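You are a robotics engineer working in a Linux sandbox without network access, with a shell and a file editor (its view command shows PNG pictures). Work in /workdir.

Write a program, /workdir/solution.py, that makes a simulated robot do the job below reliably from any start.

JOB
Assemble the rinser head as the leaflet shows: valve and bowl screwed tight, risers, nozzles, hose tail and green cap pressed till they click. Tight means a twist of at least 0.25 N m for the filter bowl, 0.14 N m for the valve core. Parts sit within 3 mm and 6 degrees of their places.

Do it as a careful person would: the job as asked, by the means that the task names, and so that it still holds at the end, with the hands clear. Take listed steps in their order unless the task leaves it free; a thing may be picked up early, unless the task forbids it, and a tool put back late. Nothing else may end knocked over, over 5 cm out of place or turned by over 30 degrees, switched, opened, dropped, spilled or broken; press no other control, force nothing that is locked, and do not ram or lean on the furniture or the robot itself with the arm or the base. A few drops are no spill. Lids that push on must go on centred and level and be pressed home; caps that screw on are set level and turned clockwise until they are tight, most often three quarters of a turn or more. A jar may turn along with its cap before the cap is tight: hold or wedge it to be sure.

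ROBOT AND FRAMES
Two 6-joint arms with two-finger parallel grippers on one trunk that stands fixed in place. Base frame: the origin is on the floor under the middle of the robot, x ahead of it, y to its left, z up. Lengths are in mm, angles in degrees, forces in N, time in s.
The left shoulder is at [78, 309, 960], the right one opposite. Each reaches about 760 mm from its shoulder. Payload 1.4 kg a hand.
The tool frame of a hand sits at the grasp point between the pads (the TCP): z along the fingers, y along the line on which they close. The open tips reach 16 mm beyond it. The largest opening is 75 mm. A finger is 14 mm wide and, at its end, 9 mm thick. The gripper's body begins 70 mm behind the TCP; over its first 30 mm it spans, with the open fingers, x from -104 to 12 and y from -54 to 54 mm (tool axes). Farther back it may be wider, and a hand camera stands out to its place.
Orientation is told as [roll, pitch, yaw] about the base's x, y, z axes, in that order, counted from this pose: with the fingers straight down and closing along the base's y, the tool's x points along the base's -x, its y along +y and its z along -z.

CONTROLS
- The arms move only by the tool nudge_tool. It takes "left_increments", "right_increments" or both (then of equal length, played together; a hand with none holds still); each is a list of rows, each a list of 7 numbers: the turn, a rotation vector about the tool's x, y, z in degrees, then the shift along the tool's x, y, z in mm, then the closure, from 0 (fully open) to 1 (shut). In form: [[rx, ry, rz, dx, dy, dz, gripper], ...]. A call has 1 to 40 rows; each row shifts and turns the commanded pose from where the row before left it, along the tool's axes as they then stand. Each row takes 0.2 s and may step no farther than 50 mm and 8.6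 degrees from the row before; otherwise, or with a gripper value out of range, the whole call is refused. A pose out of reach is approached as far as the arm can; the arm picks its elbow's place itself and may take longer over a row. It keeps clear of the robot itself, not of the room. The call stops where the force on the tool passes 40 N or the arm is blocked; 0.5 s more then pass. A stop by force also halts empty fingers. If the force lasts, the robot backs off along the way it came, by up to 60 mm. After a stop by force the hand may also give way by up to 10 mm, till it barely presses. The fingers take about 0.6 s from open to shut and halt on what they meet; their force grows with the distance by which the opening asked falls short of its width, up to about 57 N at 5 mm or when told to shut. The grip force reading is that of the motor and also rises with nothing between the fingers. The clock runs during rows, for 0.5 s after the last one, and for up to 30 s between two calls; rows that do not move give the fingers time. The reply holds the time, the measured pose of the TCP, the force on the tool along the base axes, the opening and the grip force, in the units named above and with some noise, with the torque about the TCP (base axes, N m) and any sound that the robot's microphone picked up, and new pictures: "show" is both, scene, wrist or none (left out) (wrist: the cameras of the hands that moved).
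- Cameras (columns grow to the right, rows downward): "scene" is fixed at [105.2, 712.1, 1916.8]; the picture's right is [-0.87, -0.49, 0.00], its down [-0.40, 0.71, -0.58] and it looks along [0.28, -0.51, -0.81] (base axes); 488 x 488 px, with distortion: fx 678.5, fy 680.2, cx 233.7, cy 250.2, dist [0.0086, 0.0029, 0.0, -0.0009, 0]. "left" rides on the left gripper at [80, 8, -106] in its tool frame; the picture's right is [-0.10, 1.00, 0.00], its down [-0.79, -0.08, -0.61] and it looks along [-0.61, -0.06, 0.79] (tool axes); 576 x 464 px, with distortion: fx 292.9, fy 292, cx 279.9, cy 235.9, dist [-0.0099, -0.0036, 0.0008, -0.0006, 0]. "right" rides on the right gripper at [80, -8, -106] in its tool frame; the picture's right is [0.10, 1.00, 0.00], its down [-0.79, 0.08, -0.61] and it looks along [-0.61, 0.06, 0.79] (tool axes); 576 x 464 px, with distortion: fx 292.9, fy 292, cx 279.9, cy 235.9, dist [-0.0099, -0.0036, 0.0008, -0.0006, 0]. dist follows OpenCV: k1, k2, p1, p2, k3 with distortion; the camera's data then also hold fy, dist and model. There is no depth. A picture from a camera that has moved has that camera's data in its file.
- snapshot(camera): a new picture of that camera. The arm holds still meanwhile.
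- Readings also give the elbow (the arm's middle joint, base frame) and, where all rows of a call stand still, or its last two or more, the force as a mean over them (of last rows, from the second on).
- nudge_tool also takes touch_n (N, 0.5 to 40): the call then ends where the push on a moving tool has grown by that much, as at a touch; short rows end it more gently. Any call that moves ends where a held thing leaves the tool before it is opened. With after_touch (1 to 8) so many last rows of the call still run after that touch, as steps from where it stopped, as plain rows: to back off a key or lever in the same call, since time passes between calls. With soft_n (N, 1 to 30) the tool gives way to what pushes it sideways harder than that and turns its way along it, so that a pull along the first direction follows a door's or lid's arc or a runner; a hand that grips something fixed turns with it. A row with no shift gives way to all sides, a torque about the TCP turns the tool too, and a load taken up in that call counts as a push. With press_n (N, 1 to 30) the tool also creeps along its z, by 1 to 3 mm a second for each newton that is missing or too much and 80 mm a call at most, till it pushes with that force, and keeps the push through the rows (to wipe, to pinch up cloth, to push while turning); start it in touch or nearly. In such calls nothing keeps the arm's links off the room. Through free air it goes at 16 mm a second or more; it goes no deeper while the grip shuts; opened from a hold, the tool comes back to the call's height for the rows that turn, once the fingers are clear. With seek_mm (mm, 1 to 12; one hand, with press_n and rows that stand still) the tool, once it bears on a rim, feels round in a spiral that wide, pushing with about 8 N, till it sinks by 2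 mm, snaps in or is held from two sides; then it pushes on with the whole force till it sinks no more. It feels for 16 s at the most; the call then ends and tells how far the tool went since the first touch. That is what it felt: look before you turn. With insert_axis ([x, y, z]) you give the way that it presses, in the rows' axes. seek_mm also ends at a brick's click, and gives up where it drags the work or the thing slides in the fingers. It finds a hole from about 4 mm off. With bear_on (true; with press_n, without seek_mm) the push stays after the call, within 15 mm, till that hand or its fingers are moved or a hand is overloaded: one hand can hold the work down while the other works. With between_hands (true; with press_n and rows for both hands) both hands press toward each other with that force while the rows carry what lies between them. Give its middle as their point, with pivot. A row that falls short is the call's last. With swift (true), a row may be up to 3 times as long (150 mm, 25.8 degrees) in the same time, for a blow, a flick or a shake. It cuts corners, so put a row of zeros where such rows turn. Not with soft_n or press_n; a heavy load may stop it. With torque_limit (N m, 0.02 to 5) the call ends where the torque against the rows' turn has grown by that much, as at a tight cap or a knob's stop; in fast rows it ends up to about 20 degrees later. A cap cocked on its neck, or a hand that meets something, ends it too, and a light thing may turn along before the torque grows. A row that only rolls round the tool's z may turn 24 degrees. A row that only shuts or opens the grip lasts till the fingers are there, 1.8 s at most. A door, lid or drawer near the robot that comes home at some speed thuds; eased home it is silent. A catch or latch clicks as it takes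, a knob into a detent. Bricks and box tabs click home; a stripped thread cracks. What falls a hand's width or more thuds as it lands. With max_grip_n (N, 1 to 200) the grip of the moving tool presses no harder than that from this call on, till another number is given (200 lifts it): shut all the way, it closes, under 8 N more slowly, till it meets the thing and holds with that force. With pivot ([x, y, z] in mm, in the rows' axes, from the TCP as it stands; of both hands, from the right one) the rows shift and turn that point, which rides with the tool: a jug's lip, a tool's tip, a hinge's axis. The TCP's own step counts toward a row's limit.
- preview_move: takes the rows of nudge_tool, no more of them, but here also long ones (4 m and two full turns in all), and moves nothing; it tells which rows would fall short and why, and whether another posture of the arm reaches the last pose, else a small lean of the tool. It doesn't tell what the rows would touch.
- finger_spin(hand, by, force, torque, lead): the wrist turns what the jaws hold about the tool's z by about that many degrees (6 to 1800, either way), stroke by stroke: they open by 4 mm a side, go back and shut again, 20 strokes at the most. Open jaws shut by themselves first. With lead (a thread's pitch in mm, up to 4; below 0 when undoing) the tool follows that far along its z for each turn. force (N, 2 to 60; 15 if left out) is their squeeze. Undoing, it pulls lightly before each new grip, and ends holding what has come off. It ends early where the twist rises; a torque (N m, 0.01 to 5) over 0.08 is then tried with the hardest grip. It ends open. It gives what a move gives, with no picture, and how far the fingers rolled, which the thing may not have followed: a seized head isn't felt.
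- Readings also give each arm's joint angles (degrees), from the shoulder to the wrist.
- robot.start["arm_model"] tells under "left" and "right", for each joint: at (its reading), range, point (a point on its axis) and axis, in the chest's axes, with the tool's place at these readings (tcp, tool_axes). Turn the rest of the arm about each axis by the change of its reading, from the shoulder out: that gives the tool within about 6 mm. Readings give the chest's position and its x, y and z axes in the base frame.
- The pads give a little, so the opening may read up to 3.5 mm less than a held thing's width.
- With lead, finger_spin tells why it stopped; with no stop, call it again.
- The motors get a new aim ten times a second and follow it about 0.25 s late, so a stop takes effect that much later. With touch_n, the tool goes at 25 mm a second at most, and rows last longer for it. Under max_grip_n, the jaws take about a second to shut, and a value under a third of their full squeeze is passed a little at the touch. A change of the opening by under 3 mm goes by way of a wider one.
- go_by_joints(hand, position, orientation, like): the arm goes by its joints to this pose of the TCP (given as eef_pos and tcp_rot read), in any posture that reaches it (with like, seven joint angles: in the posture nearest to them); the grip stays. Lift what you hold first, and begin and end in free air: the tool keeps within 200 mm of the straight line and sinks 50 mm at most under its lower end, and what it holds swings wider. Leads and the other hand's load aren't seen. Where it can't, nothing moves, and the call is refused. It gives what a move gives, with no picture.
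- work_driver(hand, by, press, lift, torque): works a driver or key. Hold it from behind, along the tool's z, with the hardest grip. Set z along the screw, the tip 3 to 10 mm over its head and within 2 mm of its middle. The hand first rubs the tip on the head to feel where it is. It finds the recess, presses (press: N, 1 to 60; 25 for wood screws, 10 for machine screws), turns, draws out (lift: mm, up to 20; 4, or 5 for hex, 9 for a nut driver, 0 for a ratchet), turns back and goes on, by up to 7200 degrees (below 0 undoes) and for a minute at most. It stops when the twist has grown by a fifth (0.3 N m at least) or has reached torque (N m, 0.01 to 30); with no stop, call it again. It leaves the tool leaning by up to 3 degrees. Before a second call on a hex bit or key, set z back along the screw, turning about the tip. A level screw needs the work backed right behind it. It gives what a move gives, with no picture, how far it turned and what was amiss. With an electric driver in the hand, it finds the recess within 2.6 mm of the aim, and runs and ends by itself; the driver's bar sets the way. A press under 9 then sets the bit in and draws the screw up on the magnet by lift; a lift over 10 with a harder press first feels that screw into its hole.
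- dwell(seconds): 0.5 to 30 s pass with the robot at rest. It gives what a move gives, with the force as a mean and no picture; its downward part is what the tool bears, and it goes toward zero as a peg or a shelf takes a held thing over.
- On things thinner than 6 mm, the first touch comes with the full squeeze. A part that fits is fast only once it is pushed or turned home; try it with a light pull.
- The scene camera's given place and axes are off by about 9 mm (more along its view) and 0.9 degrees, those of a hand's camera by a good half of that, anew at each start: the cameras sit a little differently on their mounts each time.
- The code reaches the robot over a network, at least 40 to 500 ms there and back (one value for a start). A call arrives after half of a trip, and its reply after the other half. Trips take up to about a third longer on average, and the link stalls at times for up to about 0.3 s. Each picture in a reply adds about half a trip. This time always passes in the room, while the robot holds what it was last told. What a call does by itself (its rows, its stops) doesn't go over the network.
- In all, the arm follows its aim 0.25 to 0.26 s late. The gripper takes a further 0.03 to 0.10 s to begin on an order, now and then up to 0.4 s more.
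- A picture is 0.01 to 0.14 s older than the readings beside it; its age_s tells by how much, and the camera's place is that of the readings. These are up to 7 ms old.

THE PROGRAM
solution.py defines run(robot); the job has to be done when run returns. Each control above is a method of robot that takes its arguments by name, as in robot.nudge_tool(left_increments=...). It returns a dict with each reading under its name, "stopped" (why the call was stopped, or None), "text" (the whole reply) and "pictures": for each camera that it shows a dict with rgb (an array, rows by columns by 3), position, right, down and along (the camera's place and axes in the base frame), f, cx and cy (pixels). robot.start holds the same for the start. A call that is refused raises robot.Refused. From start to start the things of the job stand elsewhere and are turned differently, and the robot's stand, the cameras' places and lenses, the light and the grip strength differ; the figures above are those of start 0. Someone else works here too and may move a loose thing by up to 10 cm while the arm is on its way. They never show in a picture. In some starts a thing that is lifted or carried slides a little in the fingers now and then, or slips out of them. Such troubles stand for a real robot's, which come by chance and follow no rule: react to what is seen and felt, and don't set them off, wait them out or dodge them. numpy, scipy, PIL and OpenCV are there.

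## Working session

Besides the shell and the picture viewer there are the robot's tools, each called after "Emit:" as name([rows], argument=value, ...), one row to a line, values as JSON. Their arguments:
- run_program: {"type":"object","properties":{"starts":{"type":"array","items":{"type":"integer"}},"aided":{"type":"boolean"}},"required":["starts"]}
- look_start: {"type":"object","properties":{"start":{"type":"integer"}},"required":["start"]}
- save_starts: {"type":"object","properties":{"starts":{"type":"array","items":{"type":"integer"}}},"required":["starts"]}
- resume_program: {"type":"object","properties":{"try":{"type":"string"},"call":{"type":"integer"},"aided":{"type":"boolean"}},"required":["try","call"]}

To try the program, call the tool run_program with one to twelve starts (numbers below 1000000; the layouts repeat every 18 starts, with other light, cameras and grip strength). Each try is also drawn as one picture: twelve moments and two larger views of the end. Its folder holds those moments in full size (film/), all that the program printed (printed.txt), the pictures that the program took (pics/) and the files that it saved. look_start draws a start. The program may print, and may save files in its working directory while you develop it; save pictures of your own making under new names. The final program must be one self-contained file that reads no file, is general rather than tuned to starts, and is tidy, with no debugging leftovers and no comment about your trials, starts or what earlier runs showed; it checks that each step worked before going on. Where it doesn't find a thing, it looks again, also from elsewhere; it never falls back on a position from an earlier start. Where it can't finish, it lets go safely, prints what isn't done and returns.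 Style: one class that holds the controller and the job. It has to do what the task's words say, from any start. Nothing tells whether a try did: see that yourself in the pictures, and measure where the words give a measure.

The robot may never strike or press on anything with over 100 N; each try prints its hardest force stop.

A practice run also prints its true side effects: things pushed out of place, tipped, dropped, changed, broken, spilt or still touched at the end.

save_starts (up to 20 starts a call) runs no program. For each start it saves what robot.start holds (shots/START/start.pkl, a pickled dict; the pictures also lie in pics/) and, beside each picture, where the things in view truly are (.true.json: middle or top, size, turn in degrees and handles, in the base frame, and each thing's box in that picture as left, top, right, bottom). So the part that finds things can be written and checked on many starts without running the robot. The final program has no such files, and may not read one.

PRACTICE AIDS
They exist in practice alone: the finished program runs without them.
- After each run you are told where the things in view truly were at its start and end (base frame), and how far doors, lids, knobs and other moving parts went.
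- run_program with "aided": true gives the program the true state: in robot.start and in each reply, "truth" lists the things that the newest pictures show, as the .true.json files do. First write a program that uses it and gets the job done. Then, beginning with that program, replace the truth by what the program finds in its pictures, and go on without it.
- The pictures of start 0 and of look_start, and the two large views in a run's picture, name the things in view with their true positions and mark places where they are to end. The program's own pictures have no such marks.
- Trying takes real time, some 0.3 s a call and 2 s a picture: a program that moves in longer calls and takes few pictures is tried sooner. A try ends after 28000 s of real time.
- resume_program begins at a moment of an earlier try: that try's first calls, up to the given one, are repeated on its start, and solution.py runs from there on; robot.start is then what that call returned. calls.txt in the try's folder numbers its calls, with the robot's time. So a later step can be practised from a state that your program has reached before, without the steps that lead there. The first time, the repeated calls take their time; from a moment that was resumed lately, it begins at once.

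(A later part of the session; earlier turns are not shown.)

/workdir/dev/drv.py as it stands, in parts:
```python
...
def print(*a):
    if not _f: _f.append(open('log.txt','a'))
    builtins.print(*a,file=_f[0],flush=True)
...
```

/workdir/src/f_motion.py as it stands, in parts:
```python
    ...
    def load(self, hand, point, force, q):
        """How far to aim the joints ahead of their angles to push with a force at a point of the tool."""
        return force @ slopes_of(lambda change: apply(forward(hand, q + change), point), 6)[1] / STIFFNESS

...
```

Emit:
run_program(starts=[0,3,4,8,13,16,6,9], aided=true)

```text
start 0: the program ran to its end; ended at 1589 s after 1028 calls; force stops 0; side effects: none; picture: runs/026_start0/film.png
truly, at the start (base frame, mm): rinser manifold middle [489.0, -247.0, 760.0], turned 141.0 degrees; bowl seal middle [490.0, 140.0, 759.0], turned -90.0 degrees; filter cartridge middle [517.0, 373.0, 770.0], turned 96.0 degrees; spray bar middle [560.0, 182.0, 762.0], turned -90.0 degrees; filter bowl middle [645.0, -52.0, 772.0], turned 45.0 degrees; hose tail middle [454.0, 352.0, 763.0], turned 88.0 degrees; valve core middle [564.0, 11.0, 769.0], turned 35.0 degrees; valve cap middle [648.0, 102.0, 750.0], turned 176.0 degrees; riser pipe middle [566.0, 58.0, 779.0], turned -80.0 degrees; riser pipe middle [442.0, -35.0, 770.0], turned -158.0 degrees; spray nozzle middle [441.0, 73.0, 762.0], turned -9.0 degrees; spray nozzle middle [613.0, 185.0, 753.0], turned -125.0 degrees; spray nozzle middle [473.0, -81.0, 753.0], turned -157.0 degrees; spray nozzle middle [380.0, -82.0, 753.0], turned -130.0 degrees; rinser parts board middle [490.0, 140.0, 753.0], turned -90.0 degrees
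truly, at the end (base frame, mm): rinser manifold middle [488.0, -247.0, 760.0], turned 141.0 degrees; bowl seal middle [457.0, -177.0, 766.0], turned 109.0 degrees; filter cartridge middle [457.0, -178.0, 794.0], turned 117.0 degrees; spray bar middle [459.0, -283.0, 813.0], turned -39.0 degrees; filter bowl middle [457.0, -177.0, 800.0], turned -47.0 degrees; hose tail middle [454.0, 352.0, 763.0], turned 88.0 degrees; valve core middle [527.0, -234.0, 778.0], turned 166.0 degrees; valve cap middle [659.0, 103.0, 753.0], turned 159.0 degrees; riser pipe middle [413.0, -246.0, 782.0], turned -156.0 degrees; riser pipe middle [507.0, -321.0, 782.0], turned 172.0 degrees; spray nozzle middle [439.0, -268.0, 831.0], turned -121.0 degrees; spray nozzle middle [478.0, -298.0, 831.0], turned -171.0 degrees; spray nozzle middle [400.0, -236.0, 831.0], turned -177.0 degrees; spray nozzle middle [518.0, -330.0, 831.0], turned -169.0 degrees; rinser parts board middle [489.0, 140.0, 753.0], turned -90.0 degrees; leaflet middle [806.0, 163.0, 873.0], turned -89.0 degrees

start 3: the program ran to its end; ended at 441 s after 248 calls; force stops 0; side effects: none; picture: runs/026_start3/film.png
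truly, at the start (base frame, mm): rinser manifold middle [432.0, -364.0, 760.0], turned -101.0 degrees; bowl seal middle [490.0, 90.0, 759.0], turned -90.0 degrees; filter cartridge middle [587.0, -228.0, 770.0], turned -119.0 degrees; spray bar middle [664.0, 156.0, 753.0], turned 88.0 degrees; filter bowl middle [564.0, 49.0, 781.0], turned -113.0 degrees; hose tail middle [607.0, -83.0, 763.0], turned -56.0 degrees; valve core middle [399.0, -79.0, 760.0], turned -143.0 degrees; valve cap middle [439.0, -152.0, 750.0], turned -104.0 degrees; riser pipe middle [496.0, 288.0, 770.0], turned 14.0 degrees; riser pipe middle [626.0, -30.0, 770.0], turned 156.0 degrees; spray nozzle middle [415.0, 305.0, 753.0], turned -73.0 degrees; spray nozzle middle [475.0, -78.0, 753.0], turned -114.0 degrees; spray nozzle middle [407.0, 263.0, 753.0], turned 14.0 degrees; spray nozzle middle [533.0, 172.0, 762.0], turned -5.0 degrees; rinser parts board middle [490.0, 90.0, 753.0], turned -90.0 degrees
truly, at the end (base frame, mm): rinser manifold middle [432.0, -364.0, 760.0], turned -101.0 degrees; bowl seal middle [490.0, 90.0, 759.0], turned -90.0 degrees; filter cartridge middle [587.0, -228.0, 770.0], turned -119.0 degrees; spray bar middle [716.0, 204.0, 753.0], turned 89.0 degrees; filter bowl middle [564.0, 49.0, 781.0], turned -113.0 degrees; hose tail middle [607.0, -83.0, 763.0], turned -56.0 degrees; valve core middle [399.0, -79.0, 760.0], turned -143.0 degrees; valve cap middle [439.0, -152.0, 750.0], turned -104.0 degrees; riser pipe middle [466.0, -431.0, 782.0], turned -25.0 degrees; riser pipe middle [489.0, -314.0, 782.0], turned 147.0 degrees; spray nozzle middle [415.0, 305.0, 753.0], turned -73.0 degrees; spray nozzle middle [475.0, -78.0, 753.0], turned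 -114.0 degrees; spray nozzle middle [407.0, 263.0, 753.0], turned 14.0 degrees; spray nozzle middle [533.0, 172.0, 762.0], turned -5.0 degrees; rinser parts board middle [490.0, 90.0, 753.0], turned -90.0 degrees

start 4: the program ran to its end; ended at 1808 s after 970 calls; force stops 0; side effects: none; picture: runs/026_start4/film.png
truly, at the start (base frame, mm): rinser manifold middle [496.0, -275.0, 760.0], turned -92.0 degrees; bowl seal middle [490.0, 90.0, 759.0], turned -90.0 degrees; filter cartridge middle [469.0, -84.0, 770.0], turned -96.0 degrees; spray bar middle [560.0, 132.0, 762.0], turned -90.0 degrees; filter bowl middle [579.0, -20.0, 781.0], turned -145.0 degrees; hose tail middle [380.0, -210.0, 763.0], turned 102.0 degrees; valve core middle [609.0, -178.0, 760.0], turned 126.0 degrees; valve cap middle [507.0, -25.0, 759.0], turned 172.0 degrees; riser pipe middle [372.0, -41.0, 770.0], turned 176.0 degrees; riser pipe middle [471.0, 301.0, 770.0], turned 100.0 degrees; spray nozzle middle [522.0, 221.0, 762.0], turned 124.0 degrees; spray nozzle middle [605.0, 81.0, 753.0], turned 69.0 degrees; spray nozzle middle [444.0, -10.0, 762.0], turned -29.0 degrees; spray nozzle middle [473.0, 265.0, 753.0], turned -172.0 degrees; rinser parts board middle [490.0, 90.0, 753.0], turned -90.0 degrees
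truly, at the end (base frame, mm): rinser manifold middle [497.0, -275.0, 760.0], turned -92.0 degrees; bowl seal middle [459.0, -341.0, 766.0], turned 54.0 degrees; filter cartridge middle [460.0, -341.0, 794.0], turned -128.0 degrees; spray bar middle [543.0, -276.0, 814.0], turned 88.0 degrees; filter bowl middle [459.0, -341.0, 800.0], turned 102.0 degrees; hose tail middle [380.0, -210.0, 763.0], turned 102.0 degrees; valve core middle [462.0, -251.0, 779.0], turned -77.0 degrees; valve cap middle [513.0, 21.0, 759.0], turned 173.0 degrees; riser pipe middle [545.0, -216.0, 783.0], turned 73.0 degrees; riser pipe middle [540.0, -336.0, 783.0], turned 73.0 degrees; spray nozzle middle [540.0, -351.0, 832.0], turned 98.0 degrees; spray nozzle middle [546.0, -201.0, 832.0], turned -119.0 degrees; spray nozzle middle [542.0, -301.0, 832.0], turned -137.0 degrees; rinser parts board middle [492.0, 90.0, 753.0], turned -90.0 degrees

start 8: the program ran to its end; ended at 2818 s after 1631 calls; force stops 1, the hardest at 40 N; side effects: rn tail is still touched; picture: runs/026_start8/film.png
truly, at the start (base frame, mm): rinser manifold middle [548.0, -301.0, 760.0], turned -173.0 degrees; bowl seal middle [490.0, 40.0, 759.0], turned -90.0 degrees; filter cartridge middle [371.0, 228.0, 770.0], turned 127.0 degrees; spray bar middle [522.0, 211.0, 753.0], turned 0.0 degrees; filter bowl middle [470.0, -58.0, 781.0], turned -82.0 degrees; hose tail middle [373.0, -242.0, 763.0], turned 150.0 degrees; valve core middle [633.0, -72.0, 760.0], turned 133.0 degrees; valve cap middle [377.0, -183.0, 750.0], turned -161.0 degrees; riser pipe middle [623.0, 152.0, 770.0], turned -29.0 degrees; riser pipe middle [633.0, -21.0, 770.0], turned -54.0 degrees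; spray nozzle middle [523.0, -28.0, 762.0], turned 74.0 degrees; spray nozzle middle [374.0, 6.0, 753.0], turned -51.0 degrees; spray nozzle middle [556.0, 143.0, 762.0], turned -122.0 degrees; spray nozzle middle [486.0, 146.0, 762.0], turned 154.0 degrees; rinser parts board middle [490.0, 40.0, 753.0], turned -90.0 degrees
truly, at the end (base frame, mm): rinser manifold middle [548.0, -301.0, 760.0], turned -173.0 degrees; bowl seal middle [476.0, -275.0, 766.0], turned 129.0 degrees; filter cartridge middle [475.0, -275.0, 794.0], turned 75.0 degrees; spray bar middle [554.0, -361.0, 777.0], turned -136.0 degrees; filter bowl middle [476.0, -275.0, 800.0], turned -172.0 degrees; hose tail middle [630.0, -256.0, 796.0], turned -119.0 degrees; valve core middle [565.0, -264.0, 776.0], turned -15.0 degrees; valve cap middle [565.0, -264.0, 798.0], turned -91.0 degrees; riser pipe middle [494.0, -354.0, 782.0], turned -143.0 degrees; riser pipe middle [613.0, -339.0, 783.0], turned 159.0 degrees; spray nozzle middle [487.0, -400.0, 777.0], turned 44.0 degrees; spray nozzle middle [595.0, -297.0, 777.0], turned 54.0 degrees; spray nozzle middle [523.0, -366.0, 777.0], turned -136.0 degrees; spray nozzle middle [559.0, -330.0, 777.0], turned -140.0 degrees; rinser parts board middle [489.0, 39.0, 753.0], turned -90.0 degrees; plate cleaner bottle middle [970.0, -300.0, 858.0], turned -75.0 degrees

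start 13: the program ran to its end; ended at 1941 s after 988 calls; force stops 0; side effects: none; picture: runs/026_start13/film.png
truly, at the start (base frame, mm): rinser manifold middle [474.0, -157.0, 760.0], turned -11.0 degrees; bowl seal middle [490.0, 190.0, 759.0], turned -90.0 degrees; filter cartridge middle [643.0, -63.0, 770.0], turned 131.0 degrees; spray bar middle [560.0, 232.0, 762.0], turned -90.0 degrees; filter bowl middle [643.0, 200.0, 772.0], turned -130.0 degrees; hose tail middle [480.0, 396.0, 763.0], turned -7.0 degrees; valve core middle [613.0, 78.0, 760.0], turned 152.0 degrees; valve cap middle [430.0, -12.0, 750.0], turned -77.0 degrees; riser pipe middle [599.0, 1.0, 770.0], turned -22.0 degrees; riser pipe middle [495.0, -7.0, 770.0], turned 119.0 degrees; spray nozzle middle [535.0, 109.0, 762.0], turned 90.0 degrees; spray nozzle middle [473.0, 303.0, 762.0], turned -72.0 degrees; spray nozzle middle [554.0, 367.0, 753.0], turned -127.0 degrees; spray nozzle middle [610.0, 301.0, 753.0], turned -16.0 degrees; rinser parts board middle [490.0, 190.0, 753.0], turned -90.0 degrees
truly, at the end (base frame, mm): rinser manifold middle [473.0, -158.0, 760.0], turned -12.0 degrees; bowl seal middle [533.0, -206.0, 766.0], turned -162.0 degrees; filter cartridge middle [532.0, -206.0, 794.0], turned -124.0 degrees; spray bar middle [482.0, -113.0, 814.0], turned 168.0 degrees; filter bowl middle [533.0, -206.0, 800.0], turned -59.0 degrees; hose tail middle [480.0, 396.0, 763.0], turned -7.0 degrees; valve core middle [445.0, -188.0, 780.0], turned 96.0 degrees; valve cap middle [433.0, -9.0, 750.0], turned -78.0 degrees; riser pipe middle [541.0, -125.0, 783.0], turned -71.0 degrees; riser pipe middle [424.0, -101.0, 783.0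], turned 63.0 degrees; spray nozzle middle [409.0, -97.0, 832.0], turned 41.0 degrees; spray nozzle middle [556.0, -128.0, 832.0], turned 98.0 degrees; spray nozzle middle [507.0, -118.0, 832.0], turned -128.0 degrees; rinser parts board middle [490.0, 190.0, 753.0], turned -90.0 degrees

start 16: the program ran to its end; ended at 1960 s after 1061 calls; force stops 0; side effects: none; picture: runs/026_start16/film.png
truly, at the start (base frame, mm): rinser manifold middle [516.0, -320.0, 760.0], turned -94.0 degrees; bowl seal middle [513.0, 56.0, 759.0], turned -94.0 degrees; filter cartridge middle [524.0, -134.0, 770.0], turned 49.0 degrees; spray bar middle [585.0, 93.0, 762.0], turned -94.0 degrees; filter bowl middle [683.0, 124.0, 772.0], turned 87.0 degrees; hose tail middle [530.0, 183.0, 772.0], turned 115.0 degrees; valve core middle [621.0, -134.0, 760.0], turned -12.0 degrees; valve cap middle [671.0, 28.0, 750.0], turned -65.0 degrees; riser pipe middle [435.0, 281.0, 770.0], turned 134.0 degrees; riser pipe middle [504.0, 293.0, 770.0], turned 127.0 degrees; spray nozzle middle [572.0, -75.0, 762.0], turned 92.0 degrees; spray nozzle middle [481.0, -53.0, 762.0], turned 134.0 degrees; spray nozzle middle [491.0, 253.0, 753.0], turned 132.0 degrees; spray nozzle middle [645.0, -214.0, 753.0], turned -92.0 degrees; rinser parts board middle [513.0, 56.0, 753.0], turned -94.0 degrees
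truly, at the end (base frame, mm): rinser manifold middle [515.0, -320.0, 760.0], turned -94.0 degrees; bowl seal middle [475.0, -385.0, 766.0], turned 0.0 degrees; filter cartridge middle [475.0, -385.0, 794.0], turned -49.0 degrees; spray bar middle [561.0, -323.0, 814.0], turned 86.0 degrees; filter bowl middle [475.0, -386.0, 800.0], turned 157.0 degrees; hose tail middle [530.0, 183.0, 772.0], turned 115.0 degrees; valve core middle [482.0, -296.0, 779.0], turned -79.0 degrees; valve cap middle [671.0, 28.0, 750.0], turned -65.0 degrees; riser pipe middle [565.0, -264.0, 783.0], turned 56.0 degrees; riser pipe middle [556.0, -383.0, 783.0], turned -19.0 degrees; spray nozzle middle [556.0, -398.0, 832.0], turned 44.0 degrees; spray nozzle middle [566.0, -248.0, 832.0], turned 164.0 degrees; spray nozzle middle [563.0, -299.0, 832.0], turned 177.0 degrees; spray nozzle middle [559.0, -348.0, 832.0], turned 39.0 degrees; rinser parts board middle [514.0, 56.0, 753.0], turned -93.0 degrees; leaflet middle [845.0, -67.0, 873.0], turned -91.0 degrees

start 6: the program ran to its end; ended at 1310 s after 827 calls; force stops 0; side effects: none; picture: runs/026_start6/film.png
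truly, at the start (base frame, mm): rinser manifold middle [507.0, -227.0, 760.0], turned 91.0 degrees; bowl seal middle [490.0, 140.0, 759.0], turned -90.0 degrees; filter cartridge middle [628.0, 244.0, 770.0], turned 85.0 degrees; spray bar middle [571.0, 105.0, 762.0], turned 96.0 degrees; filter bowl middle [542.0, 340.0, 772.0], turned 110.0 degrees; hose tail middle [623.0, 130.0, 763.0], turned 72.0 degrees; valve core middle [395.0, -179.0, 760.0], turned 129.0 degrees; valve cap middle [494.0, 47.0, 759.0], turned -2.0 degrees; riser pipe middle [441.0, 4.0, 779.0], turned 117.0 degrees; riser pipe middle [652.0, 59.0, 770.0], turned 141.0 degrees; spray nozzle middle [394.0, -29.0, 753.0], turned -130.0 degrees; spray nozzle middle [480.0, 3.0, 762.0], turned -31.0 degrees; spray nozzle middle [612.0, -49.0, 753.0], turned -128.0 degrees; spray nozzle middle [495.0, 185.0, 758.0], turned -6.0 degrees; rinser parts board middle [490.0, 140.0, 753.0], turned -90.0 degrees
truly, at the end (base frame, mm): rinser manifold middle [507.0, -227.0, 760.0], turned 91.0 degrees; bowl seal middle [448.0, 26.0, 761.0], turned -37.0 degrees; filter cartridge middle [628.0, 244.0, 770.0], turned 85.0 degrees; spray bar middle [461.0, -227.0, 813.0], turned 91.0 degrees; filter bowl middle [542.0, 340.0, 772.0], turned 110.0 degrees; hose tail middle [623.0, 130.0, 763.0], turned 72.0 degrees; valve core middle [395.0, -179.0, 760.0], turned 129.0 degrees; valve cap middle [495.0, 48.0, 759.0], turned -2.0 degrees; riser pipe middle [460.0, -168.0, 782.0], turned 143.0 degrees; spray nozzle middle [462.0, -302.0, 831.0], turned 158.0 degrees; spray nozzle middle [461.0, -252.0, 831.0], turned -49.0 degrees; spray nozzle middle [460.0, -152.0, 831.0], turned 171.0 degrees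; spray nozzle middle [461.0, -202.0, 831.0], turned -29.0 degrees; rinser parts board middle [490.0, 140.0, 753.0], turned -90.0 degrees; leaflet middle [817.0, 143.0, 873.0], turned -98.0 degrees

start 9: the program ran to its end; ended at 372 s after 204 calls; force stops 0; side effects: none; picture: runs/026_start9/film.png
truly, at the start (base frame, mm): rinser manifold middle [535.0, -195.0, 760.0], turned 119.0 degrees; bowl seal middle [490.0, 240.0, 759.0], turned -90.0 degrees; filter cartridge middle [638.0, 120.0, 770.0], turned 89.0 degrees; spray bar middle [562.0, 271.0, 762.0], turned -91.0 degrees; filter bowl middle [571.0, 95.0, 781.0], turned 28.0 degrees; hose tail middle [593.0, 9.0, 763.0], turned 86.0 degrees; valve core middle [382.0, 70.0, 760.0], turned -42.0 degrees; valve cap middle [466.0, 159.0, 759.0], turned 54.0 degrees; riser pipe middle [355.0, 379.0, 748.0], turned 90.0 degrees; riser pipe middle [651.0, 253.0, 770.0], turned -144.0 degrees; spray nozzle middle [453.0, 261.0, 762.0], turned -22.0 degrees; spray nozzle middle [645.0, 329.0, 753.0], turned 52.0 degrees; spray nozzle middle [490.0, 422.0, 753.0], turned 116.0 degrees; spray nozzle middle [419.0, 409.0, 753.0], turned -82.0 degrees; rinser parts board middle [490.0, 240.0, 753.0], turned -90.0 degrees
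truly, at the end (base frame, mm): rinser manifold middle [536.0, -196.0, 760.0], turned 119.0 degrees; bowl seal middle [490.0, 240.0, 759.0], turned -90.0 degrees; filter cartridge middle [638.0, 120.0, 770.0], turned 89.0 degrees; spray bar middle [562.0, 271.0, 762.0], turned -91.0 degrees; filter bowl middle [571.0, 95.0, 781.0], turned 28.0 degrees; hose tail middle [593.0, 9.0, 763.0], turned 86.0 degrees; valve core middle [382.0, 70.0, 760.0], turned -42.0 degrees; valve cap middle [466.0, 159.0, 759.0], turned 54.0 degrees; riser pipe middle [470.0, -5.0, 748.0], turned 135.0 degrees; riser pipe middle [525.0, -271.0, 783.0], turned -75.0 degrees; spray nozzle middle [453.0, 261.0, 762.0], turned -22.0 degrees; spray nozzle middle [645.0, 329.0, 753.0], turned 52.0 degrees; spray nozzle middle [490.0, 422.0, 753.0], turned 116.0 degrees; spray nozzle middle [419.0, 409.0, 753.0], turned -82.0 degrees; rinser parts board middle [490.0, 240.0, 753.0], turned -90.0 degrees; leaflet middle [813.0, 245.0, 873.0], turned -101.0 degrees
```

```bash
cd /workdir; python3 dev/br.py 026 1200; cat /tmp/plantest.txt | cut -c1-260; cat /tmp/fnd.txt | cut -c1-260
```

```text
0: risR0+ ~risL risR0+ ~barL barR0-+ nozR0 POP POP+ poke-noz POP poke-ris poke-ris nozR0 <right hand's fingers met something> nozR0 POP+ poke-noz poke-ris nozR0 <fingers missed nozzle> nozR0 LOST GAP LOOK-noz ~nozL nozR0+ ~seaL ~nozR nozR0 POP POP+ poke-noz seaR0+ ~carL carR0+ ~bowR <right hand's fingers met something> ~bowR bowR0+ s*4 TIGHT1096.0 ~corL corR0+ POP POP TIGHT224.0 <core jams before it is home> TIGHT448.0 <core jams before it is home> TIGHT672.0 poke-noz POP poke-ris poke-ris ~capL STOP <cap slipped out of fingers> ABORT cpu 181 rss 402
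3: ~risR risR0+ ~risL risR0+ ~barL LOST LOOK-bar LOOK-bar <a bar is nowhere to be seen> ABORT cpu 76 rss 270
4: risR0+ ~risL risR0+ ~barL barR-10+ nozR0 POP+ poke-noz ~nozL nozR-8 POP+ poke-noz POP poke-ris ~nozL nozR-8+ ~nozL nozR-8+ ~seaL GAP LOOK-cap ~seaL seaR0---- <seal sits awry in fingers> seaR0+ carR0+ ~bowR bowR0+ s POP s POP s*2 TIGHT1096.0 poke-noz corR-23+ POP POP TIGHT96.0 <core jams before it is home> TIGHT192.0 <core jams before it is home> TIGHT288.0 <core jams before it is home> TIGHT384.0 <core jams before it is home> TIGHT480.0 <core jams before it is home> ABORT cpu 172 rss 386
6: risR0-+ ~risL risR0+ ~barL barR0+ nozR0 POP POP+ poke-noz POP poke-ris poke-ris nozR0 LOST GAP LOOK-noz ~nozR nozR0 POP POP+ poke-noz POP poke-ris poke-ris ~nozR ~nozL OTHER ~nozL <left hand's fingers met something> ~nozL <left hand's fingers met something> ~nozL <left hand met something> ~nozL ~nozL ~nozL OTHER ~nozL nozR0+ ~nozL ~nozL nozR0+ ~seaL seaR0 <fingers missed seal> seaR0 LOST GAP LOOK-sea LOOK-sea <a seal is nowhere to be seen> ABORT cpu 173 rss 270
8: ~risR risR-23--+ ~risL OTHER ~risL OTHER ~risL <left hand's fingers met something> ~risL <left hand's fingers met something> ~risL risR0+ ~barL barR-10+ nozR23 POP POP+ poke-noz poke-ris poke-ris nozR-15 <nozzle sits awry in fingers> nozR-8+ poke-noz POP POP poke-ris ~nozL nozR-15+ ~nozL <left hand's fingers met something> ~nozL nozR-8+ seaR8+ ~carL carR0+ bowR0+ s*2 POP s*2 TIGHT1096.0 poke-noz ~corR corR0+ s*2 POP POP s*3 TIGHT1268.0 poke-noz poke-ris poke-ris poke-noz poke-noz poke-noz POP poke-noz poke-ris poke-ris poke-noz poke-noz poke-noz POP capR0+ poke-cap poke-ris poke-ris poke-noz poke-noz poke-noz poke-noz poke-cap poke-ris poke-ris poke-noz poke-noz poke-noz poke-noz STOP POP taiR-30 <fingers missed tail>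 taiR-23 <manifold is not where it was> ABORT cpu 212 rss 370
9: ~risL risR0+ ~risL ~risL <left hand's fingers met something> ~risL <left hand's fingers met something> ~risL <left hand's fingers met something> ~risL <left hand's fingers met something> ~risL <left hand's fingers met something> ~risL <left hand's fingers met something> ABORT cpu 105 rss 278
13: risR8+ ~risL risR0+ ~barL barR-10+ nozL8 POP POP- POP+ poke-noz poke-ris ~nozL nozR8 POP POP+ poke-noz poke-ris ~nozL nozR-8+ ~nozL nozR0+ POP poke-noz ~seaL seaR-15 <seal sits awry in fingers> seaR-15-+ ~carR carR0+ ~bowL bowR0+ s*4 TIGHT1088.0 ~corL STOP <core slipped out of fingers> LOOK-cor ~corL corR-15+ POP POP TIGHT32.0 <core jams before it is home> TIGHT64.0 <core jams before it is home> TIGHT96.0 <core jams before it is home> TIGHT128.0 <core jams before it is home> ABORT cpu 178 rss 324
16: ~risL risR0+ ~risL risR8+ ~barL barR-20-- POP--- POP+ nozR0 POP POP+ poke-noz POP poke-ris nozR15 POP POP+ poke-noz POP poke-ris ~nozL nozR8+ POP poke-noz ~carR ~nozR nozR8 POP POP+ poke-noz POP poke-ris*2eaR15+ carR0+ ~bowL <left hand's fingers met something> ~bowL bowR8+ s*3 POP POP s TIGHT1092.0 poke-noz <manifold is not where it was> poke-noz POP poke-ris POP poke-ris ~corR corR-8+ POP POP TIGHT100.0 <core jams before it is home> TIGHT196.0 <core jams before it is home> TIGHT292.0 <core jams before it is home> TIGHT392.0 <core jams before it is home> ABORT cpu 196 rss 312
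0 27s  r:R0 r:L-23,R0 bar:L0,R0 n:R0 n:R0 n:R-15 n:L-23,R0 sea:L0,R0 car:L-8,R0 bow:R-38,R0 cor:L-30,R0 cap:L-38,R0 tai:L0,R-8
2 40s  r:L0,R-15 r:L0,R-38>53,R8 bar:L-21/21>0,L-30,R-10 n:R8 n:R-8 n:R0 n:L-8,R0 sea:L8 car:L8 bow:L-38,R0 cor:L-19>0,L-15,R-45,R0 cap:L-15,R0 tai:L-30,R-23
1 71s  r:L-8,R0 r:L-30,R0 bar:L-5,R0 n:L-8,R0 n:L-8,R0 n:(cartridge)L-30,L-38,R0 n:(any)L0,FAIL sea:L0,R-23 car:R0 bow:L-30,R-15 cor:L-38,R-8 cap:R8 tai:R0
4 20s  r:R0 r:L-8,R0 bar:L0/7,R-7/7 n:R0 n:L-30,R-8 n:L-8,R-8 n:L-8,R-8 sea:L-8,R0 car:R0 bow:R-30,R0 cor:R-23 cap:R0 tai:R0
3 24s  r:R-38,R0 r:L-8,R0 bar:L0/21>0,R-7/7 n:R0 n:L0,R0 n:L-8,R0 n:L0,R0 sea:L-8,R0 car:R8 bow:L-23,R0 cor:R0 cap:R0 tai:R-30,R0
6 35s  r:R0 r:L-45,R0 bar:L-12/7,R0 n:R0 n:R0 n:R-30,R0 n:L-12/10,R-8,L-53>38,R0 sea:L0,R0 car:L-30,R0 bow:L-15,R0 cor:R8 cap:R8 tai:L-30,R0
7 28s  r:R15 r:L-8,L-38>53,R8 bar:L-30,R-7/7 n:R8 n:R-23 n:L0,R8 n:R-45,R8 sea:R0 car:R-38,R0 bow:R25/10>-68,R0 cor:R0 cap:L-30,R0 tai:R0
8 21s  r:R-45,R-23 r:L-30,R0 bar:L-12/7,R-10 n:R23 n:R-15 n:L-8,R-15 n:L-15,R-8 sea:R8 car:L0,R0 bow:R0 cor:R-38,R0 cap:R0 tai:R-30
9 58s  r:L-30,R0 r:L30>-60,R0 bar:L0,R0 n:L-8,R0 n:L0,R0 n:L-8,R0 n:L-30,R0 sea:L0,R-23 car:L-38,R-8 bow:L-23,R0 cor:R0 cap:L-8,R0 tai:L-30,R8
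10 266s  r:L-15,R0 r:L-30,R0 bar:L-9/7,R-7/7 n:L-8,R0 n:L-38,R0 n:L-30,R0 n:(any)R-45,L38>-53,R-8,L-8,L-53>38,R0 sea:L-8,R0 car:L0,L-45,R8 bow:R-38/10,L-46/10,R8 cor:R0 cap:L0,R-8 tai:L-8,R0
13 30s  r:L8 r:L-38,R8 bar:L0,R-12/7 n:L8 n:L0,R8 n:L-23,R-8 n:L-15,R-8 sea:L0,R-15 car:R-45,R0 bow:L-30,R-15 cor:L-30,R-8 cap:R0 tai:L-8,R-8
14 42s  r:L-15,R-23 r:L0,R0 bar:L0,R-20 n:R-15,R30 n:L-8,R0 n:L-23,R15 n:R-40>-10,L-8,L-53>38,R0 sea:L0,R0 car:R0 bow:R0 cor:L-30,R-8 cap:L-30,R-8 tai:R0
12 184s  r:R-23 r:L0,R-8 bar:L-23/21>-10,R-10 n:R23 n:L0,R8 n:L0,R8 n:(any)L0,(any)L0,(any)L0,(any)L-15,(any)L-15,(any)L-15, sea:L0,R-8 car:R0 bow:L-15,R0 cor:L0,R-23 cap:L0,R8 tai:L-8,L31/10>-60,R-38
16 34s  r:L-23,R0 r:L-23,R0 bar:L-21/7,R12/7 n:R0 n:R15 n:L0,R0 n:(cartridge)R-15,R-45,R8 sea:L-8,R0 car:R0 bow:L-38,R8 cor:R-30,R-8 cap:L-45,R-8 tai:L-23,R-8
15 93s  r:L-8,R-8 r:L-30,R-8 bar:R30/28>10 n:L-23,R8 n:(seal)L0,(cap)R15,L-18,L-53>38 n:L0,R-53>38 n:L-26>8,L-53>38 sea:R-15 car:L-15,R8 bow:L-17/10,L-53>38,R8 cor:L-15,R-15 cap:R0 tai:L-8,R0
17 33s  r:R15 r:L-38,R0 bar:L0,R-12/7 n:R-23 n:R0 n:L-8,R0 n:L8,R0 sea:L0,R-8 car:L-8,L31/10>-60,R0 bow:L-30,R0 cor:L-23,R-8 cap:R8 tai:R-23
multiprocessing.pool.RemoteTraceback: 
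"""
Traceback (most recent call last):
  File "/workdir/dev/plantest.py", line 16, in one
    try: m=J.next_move(st)
           ~~~~~~~~~~~^^^^
  File "/tmp/rinser_2840.py", line 1608, in next_move
    raise Setback(f"no grasp reaches the {step.kind}")
Setback: no grasp reaches the seal

During handling of the above exception, another exception occurred:

Traceback (most recent call last):
  File "/workdir/dev/plantest.py", line 17, in one
    except Setback: out+='FAIL'; m=Record(part=[p for p in J.loose() if p.kind==st.kind][0]); break
                                               ~~~~~~~~~~~~~~~~~~~~~~~~~~~~~~~~~~~~~~~~~^^^
IndexError: list index out of range
"""

The above exception was the direct cause of the following exception:

Traceback (most recent call last):
  File "/workdir/dev/plantest.py", line 22, in <module>
    if __name__=='__main__': pmap(one,[int(a) for a in sys.argv[1:]] or range(18))
                             ~~~~^^^^^^^^^^^^^^^^^^^^^^^^^^^^^^^^^^^^^^^^^^^^^^^^^
  File "<string>", line 31, in pmap
IndexError: list index out of range
0 29s med 0.9 low [(0.91, 'core'), (1.24, 'tail')] 
1 30s med 1.3 low [(0.81, 'core'), (1.13, 'bowl')] 
2 27s med 1.0 low [(0.92, 'core'), (1.33, 'cartridge')] 
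3 28s med 1.2 low [(0.88, 'core'), (1.17, 'cartridge')] 
4 39s med 1.6 low [(0.88, 'core'), (1.23, 'bowl')] 
5 42s med 0.8 low [(0.77, 'core'), (0.97, 'bowl')] bowl e=[ 4.9  0.1 -4.1] tilt 8/12 sc 0.97; 
6 27s med 0.8 low [(0.84, 'core'), (1.15, 'bowl')] 
7 30s med 1.5 low [(0.83, 'bowl'), (0.86, 'core')] cartridge e=[ 2.3 -1.5 -2.6] tilt 0/0 sc 1.18; bowl e=[ 1.4 -1.5 -4.8] tilt 93/91 sc 0.83; 
8 24s med 2.5 low [(1.02, 'core'), (1.03, 'cartridge')] 
9 29s med 1.3 low [(0.91, 'core'), (1.05, 'cartridge')] 
10 33s med 1.2 low [(0.86, 'bowl'), (0.91, 'core')] 
11 34s med 1.1 low [(1.03, 'core'), (1.21, 'tail')] nozzle e=[ 0.7 -0.8 -0.3] tilt 180/0 sc 1.29; 
12 33s med 1.0 low [(0.82, 'core'), (1.01, 'tail')] 
13 29s med 1.5 low [(1.05, 'core'), (1.14, 'bowl')] 
15 34s med 0.9 low [(0.81, 'bowl'), (0.92, 'core')] 
14 70s med 1.2 low [(0.59, 'core'), (1.21, 'bowl')] 
16 45s med 2.7 low [(0.8, 'core'), (1.3, 'cartridge')] cartridge e=[-2.8  0.6 -2.5] tilt 0/0 sc 1.30; cap e=[-3.7  0.8  0.9] tilt 0/0 sc 1.67; 
17 26s med 1.5 low [(0.95, 'core'), (1.27, 'bowl')] 
```

```bash
cd /workdir; for s in 0 3 4 8 13 16 6 9; do d=runs/026_start$s; echo $s $(stat -c '%w' $d/log.txt | cut -c12-19) $(stat -c '%y' $d/log.txt | cut -c12-19) $(stat -c '%y' $d/film.png | cut -c12-19) pics $(ls $d/pics | grep -c png) calls $(wc -l < $d/calls.txt); done; stat -c '%y' /tmp/plantest.txt /tmp/fnd.txt; head -5 runs/026_start0/calls.txt; for s in 0 8; do for f in $(ls cache/ck/026_start${s}_*.npy -tr); do echo -n "$(basename $f | cut -d_ -f3):$(stat -c '%y' $f | cut -c12-19):$(python3 -c "import numpy;print(round(numpy.load('$f')[0]))") "; done; echo; done
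```

```text
0 17:36:03 18:34:04 00:00:00 pics 121 calls 1028
3 17:35:55 17:51:23 00:00:00 pics 57 calls 248
4 17:35:11 18:40:59 00:00:00 pics 116 calls 970
8 17:35:06 19:11:41 00:00:00 pics 151 calls 1631
13 17:36:05 18:39:36 00:00:00 pics 120 calls 988
16 17:35:10 18:45:09 00:00:00 pics 119 calls 1061
6 17:36:05 18:18:29 00:00:00 pics 125 calls 827
9 17:35:11 17:49:56 00:00:00 pics 35 calls 204
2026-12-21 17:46:16.317301399 +0000
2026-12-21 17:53:18.297315943 +0000
1 1.6 s nudge_tool
2 2.4 s go_by_joints
3 5.2 s nudge_tool
4 6.0 s go_by_joints
5 7.6 s nudge_tool
49:17:41:20:100 81:17:43:03:148 141:17:46:13:242 216:17:50:03:360 307:17:53:58:477 391:17:56:53:580 473:17:59:58:708 578:18:06:11:869 610:18:07:56:915 672:18:10:35:1011 840:18:23:26:1294 1013:18:33:32:1564 
49:17:40:33:114 130:17:45:36:262 219:17:50:51:430 287:17:54:23:551 375:17:58:39:701 468:18:03:38:854 532:18:07:53:969 612:18:11:51:1110 646:18:14:06:1175 710:18:17:57:1296 853:18:31:36:1582 1283:18:55:41:2286 1604:19:10:19:2764 
```

```bash
cd /workdir; for s in 0 13 16 8; do echo == $s; grep -n -A40 'MOVE core.*final' runs/026_start$s/log.txt | grep -v 'bearings\|arrive' | cut -c1-230 | head -$((s==0?26:16)); done
```

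```text
== 0
267:MOVE core right final 0 > 0 cost 6 t 1337.5
269-  ## track core err [ 1.1 -0.8  0.2] tilt 0.0/0 yaw 124.0  [-1.4 -1.2  0.2] same
271-  ## held core err [ 0.8 -1.4  0.3] tilt 1.4/2 yaw 125.0  d [ 0.3  0.2  0.1 -0.1] q 0.63 s 0.55
272-  ## held core err [ 0.4  1.  -1.3] tilt 0.2/0 yaw 105.0 [-23.2 -31.7  30.4] d [-0.1  0.   0.3  0.1] q 0.77 s 0.84
274-  ## held core err [ 0.7 -0.9  0.2] tilt 2.1/2 yaw 105.0 [-17.3 -29.5  10.4] d [ 0.2  0.  -0.2  0.4] q 0.76 s 0.81
276-  TRY core True n 2 [0.6 0.2 6.2] [-0.9 0. -2.2] low 8:[0.8 0.8 -7.4] clicks 6
278-  ## FITTED core err [-0.9 -0.5  0. ] tilt 0.0/0 yaw 110.0 [-22.1 -34.6  -4.6] rise 1.2 clicks 6
279-STROKE right 236 lean 8.0 [-1.44  0.   33.91]
282-[916] 1420.8 drive<stroke r9  F=[5.5, -0.2, 11.3] g=23.4/57.3 heard: pop, pop
283-  stroke 224.0 off [ 1.1 -0.6 -1.8] calls 8 [0.38] True
284-SETBACK the core jams before it is home | tighten
285-STROKE right 236 lean 8.0 [-1.44  0.   33.91]
288-  stroke 448.0 off [ 0.   1.  -1.1] calls 8 [0.47] True
289-SETBACK the core jams before it is home | tighten
290-STROKE right 236 lean 8.0 [-1.44  0.   33.91]
293-  stroke 672.0 off [ 0.2  0.7 -1. ] calls 8 [0.48] True
295-POKE nozzle 25.0 19
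297-[973] 1520.5 drive<push r2  F=[0.4, -0.6, 11.2] g=0.0/39.3 heard: snap
298-[975] 1522.4 drive<push r2  F=[3.4, 0.5, 17.6] g=0.0/39.1 heard: pop
299-   low 4:[2.1 2.5 -1.4] press 18.0 [2.2 1.1 0.3] clicks 4 / 6
300-POKE riser 60.0 19
302-[988] 1537.3 drive<push r2  F=[-2.0, -0.2, 1.8] g=0.0/44.2 heard: snap
303-   low 4:[1.3 -1.9 -0.4] press 18.0 [2.5 -1.2 2.6] clicks 5 / 6
304-POKE riser -60.0 19
306-[1009] 1559.9 drive<push r2  F=[-1.8, -0.6, 4.6] g=0.0/43.6 heard: snap
307-   low 10:[1.1 -0.9 -5.] press 5.5 [1.9 -0.6 1.9] clicks 6 / 6
== 13
278:MOVE core right final -15 > -15 cost 9 t 1774.5
280-  ## track core err [-0.8  0.9  0.2] tilt 0.0/0 yaw -146.0 [-40.3 155.2 -24.6] [ 0.9 -0.8  0.2] same
282-  ## held core err [-0.5  1.2 -0.8] tilt 0.4/0 yaw -146.0 [-40.5 156.1   9.4] d [-0.5  0.2  0.7 -0.4] q 0.86 s 1.02
283-  ## held core err [-0.1 -0.1  0.3] tilt 1.0/1 yaw -175.0 [-24.7 -35.4  28.4] d [ 0.1 -0.  -0.   0.3] q 0.86 s 1.02
285-  ## held core err [ 1.1  1.  -0.2] tilt 1.2/1 yaw -176.0 [-23.7 -35.2  15.4] d [-0.1 -0.   0.1  0. ] q 0.83 s 0.96
287-  TRY core True n 2 [0.7 -0.5 6.] [0.1 -0.4 -0.5] low 8:[0.9 0.6 -5.9] press 8.0 [1.5 -0.1 -10.9] clicks 6
289-  ## FITTED core err [0.3 0.8 0. ] tilt 0.0/0 yaw -175.0 [-22.7 -35.   -4.6] rise 0.5 clicks 6
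290-STROKE right 236 lean 8.0 [-1.44  0.   33.91]
293-[943] 1864.7 drive<stroke r9  F=[-3.9, -3.6, 13.3] g=23.5/51.6 heard: pop, pop
294-  stroke 32.0 off [-0.4  0.8 -0.6] calls 2 [0.73] True
295-SETBACK the core jams before it is home | tighten
296-STROKE right 236 lean 8.0 [-1.44  0.   33.91]
299-  stroke 64.0 off [ 0.9 -0.4  0.8] calls 2 [0.67] True
300-SETBACK the core jams before it is home | tighten
301-STROKE right 236 lean 8.0 [-1.44  0.   33.91]
304-  stroke 96.0 off [0.1 0.2 0.4] calls 2 [0.75] True
== 16
295:MOVE core right final -8 > -8 cost 7 t 1771.4
297-  ## track core err [-2.9  0.6 -0.7] tilt 0.0/0 yaw 73.0  [-0.8 -0.8 -0.7] same
299-  ## held core err [-2.5  1.3 -0.8] tilt 0.8/1 yaw 73.0  d [-0.3  0.2 -0.1 -0.2] q 0.84 s 0.98
300-  ## held core err [-1.9 -2.  -1.9] tilt 0.5/0 yaw -66.0 [-23.6 -34.7  30.4] d [ 0.2  0.1 -0.1  0.2] q 0.66 s 0.61
302-  ## held core err [ 0.9  0.3 -1.2] tilt 0.7/1 yaw -67.0 [-22.6 -35.7  15.4] d [-0.1 -0.   0.1 -0.1] q 0.69 s 0.68
304-  TRY core True n 4 [-1.3 0.5 4.7] [0.2 -0.3 -0.3] low 14:[1.8 -1.1 -10.1] clicks 6
306-  ## FITTED core err [0.3 0.5 0. ] tilt 0.0/0 yaw -67.0 [-22.6 -34.7  -4.6] rise 1.1 clicks 6
307-STROKE right 236 lean 8.0 [-1.44  0.   33.91]
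310-[1008] 1863.8 drive<stroke r9  F=[-3.0, 1.0, 11.2] g=23.1/59.8 heard: pop, pop
311-  stroke 100.0 off [-0.2  1.7 -0.9] calls 5 [0.37 0.78] True
312-SETBACK the core jams before it is home | tighten
313-STROKE right 236 lean 8.0 [-1.44  0.   33.91]
316-  stroke 196.0 off [ 1.  -0.2 -1.5] calls 4 [0.39] True
317-SETBACK the core jams before it is home | tighten
318-STROKE right 236 lean 8.0 [-1.44  0.   33.91]
321-  stroke 292.0 off [-0.2  1.2 -0.8] calls 4 [0.41] True
== 8
268:MOVE core right final 0 > 0 cost 7 t 1631.1
270-  ## track core err [ 3.  -0.4 -0. ] tilt 0.0/0 yaw 93.0  [-0.2  0.9 -0. ] same
272-  ## held core err [ 3.4 -0.6 -0.5] tilt 1.1/1 yaw 93.0  d [-0.5  0.2  0.3 -0.2] q 0.83 s 0.95
273-  ## held core err [-0.7 -0.7 -0.8] tilt 0.4/0 yaw 164.0 [-21.  -31.7  30.4] d [ 0.1 -0.  -0.1 -0.1] q 0.83 s 0.96
275-  ## held core err [-0.2 -1.4  0.8] tilt 1.1/1 yaw 164.0 [-22.3 -33.5  15.4] d [0.  0.1 0.  0.2] q 0.82 s 0.94
277-  TRY core True n 2 [-0.1 -0.8 8.1] [0.4 0.3 0.5] low 14:[-0.  2.4 -10.8] clicks 6
279-  ## FITTED core err [-0.2 -1.   0. ] tilt 0.0/0 yaw 165.0 [-22.4 -34.5  -4.6] rise 1.0 clicks 6
280-STROKE right 232 lean 15.0 [-2.85  0.   33.63]
283-  stroke 228.0 off [ 0.2  1.6 -3.4] calls 9 [] False
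285-  stroke 456.0 off [ 0.6 -0.6  3.6] calls 9 [] False
286-[953] 1771.5 drive<tighten r30  F=[-3.8, 0.7, -0.3] g=45.5/0.0 heard: pop, pop
288-  stroke 684.0 off [ 0.3  0.1 -2.1] calls 9 [] False
290-  stroke 912.0 off [ 0.1 -0.8 -2.3] calls 14 [] False
292-  stroke 1140.0 off [ 1.  -0.7 -0.6] calls 20 [] False
294-  stroke 1268.0 off [ 1.7 -2.5  1.4] calls 13 [0.29 0.42] True
296-POKE nozzle 25.0 19
```

```bash
cd /workdir; ls runs/026_start13 runs/026_start13/film; cat dev/calls.py | head -30; python3 -c "
from PIL import Image
import glob
for f in sorted(glob.glob('runs/026_start13/film/*')): print(f,Image.open(f).size)"
```

```text
runs/026_start13:
calls.pkl
calls.txt
film
film.png
log.txt
my
pics
printed.txt
solution.py

runs/026_start13/film:
00_0s.png
01_52s.png
02_127s.png
03_180s.png
04_293s.png
05_458s.png
06_708s.png
07_920s.png
08_1133s.png
09_1323s.png
10_1647s.png
11_1941s.png
exec(open('/workdir/dev/boot.py').read())
def calls(run):
    out=[]
    with open(f'/workdir/runs/{run}/calls.pkl','rb') as f:
        while True:
            try: c=pickle.load(f)
            except EOFError: return out
            c['qa']=inverse(c['hand'],c['aims']); c['qp']=inverse(c['hand'],c['tool']); out.append(c)
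def plots(panels,name='a',w=420,h=250,n=3):
    ims=[]; COL=[(255,80,80),(80,255,80),(90,140,255),(255,255,0),(255,0,255),(0,255,255)]
    for title,series in panels:
        im=np.zeros((h,w,3),np.uint8); P=np.vstack([np.c_[s[0],s[1]] for s in series]); lo,hi=np.nanmin(P,0),np.nanmax(P,0); f=lambda p:np.int32((p-lo)/(hi-lo+1e-9)*[w-20,-(h-30)]+[10,h-10])
        cv2.line(im,tuple(f(np.array([lo[0],0]))),tuple(f(np.array([hi[0],0]))),(70,70,70))
        for s,c in zip(series,COL*3):
            p=f(np.c_[s[0],s[1]])
            if len(s)==2: cv2.polylines(im,[p],False,c,1,cv2.LINE_AA)
            for u in p: cv2.circle(im,tuple(u),1 if len(s)==2 else 2,c,-1)
        cv2.putText(im,f'{title} x {lo[0]:.1f}..{hi[0]:.1f} y {lo[1]:.2f}..{hi[1]:.2f}',(3,12),0,.42,(255,255,255)); ims.append(im)
    vw.sheet(ims,n,name)
runs/026_start13/film/00_0s.png (640, 400)
runs/026_start13/film/01_52s.png (640, 400)
runs/026_start13/film/02_127s.png (640, 400)
runs/026_start13/film/03_180s.png (640, 400)
runs/026_start13/film/04_293s.png (640, 400)
runs/026_start13/film/05_458s.png (640, 400)
runs/026_start13/film/06_708s.png (640, 400)
runs/026_start13/film/07_920s.png (640, 400)
runs/026_start13/film/08_1133s.png (640, 400)
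runs/026_start13/film/09_1323s.png (640, 400)
runs/026_start13/film/10_1647s.png (640, 400)
runs/026_start13/film/11_1941s.png (640, 400)
```

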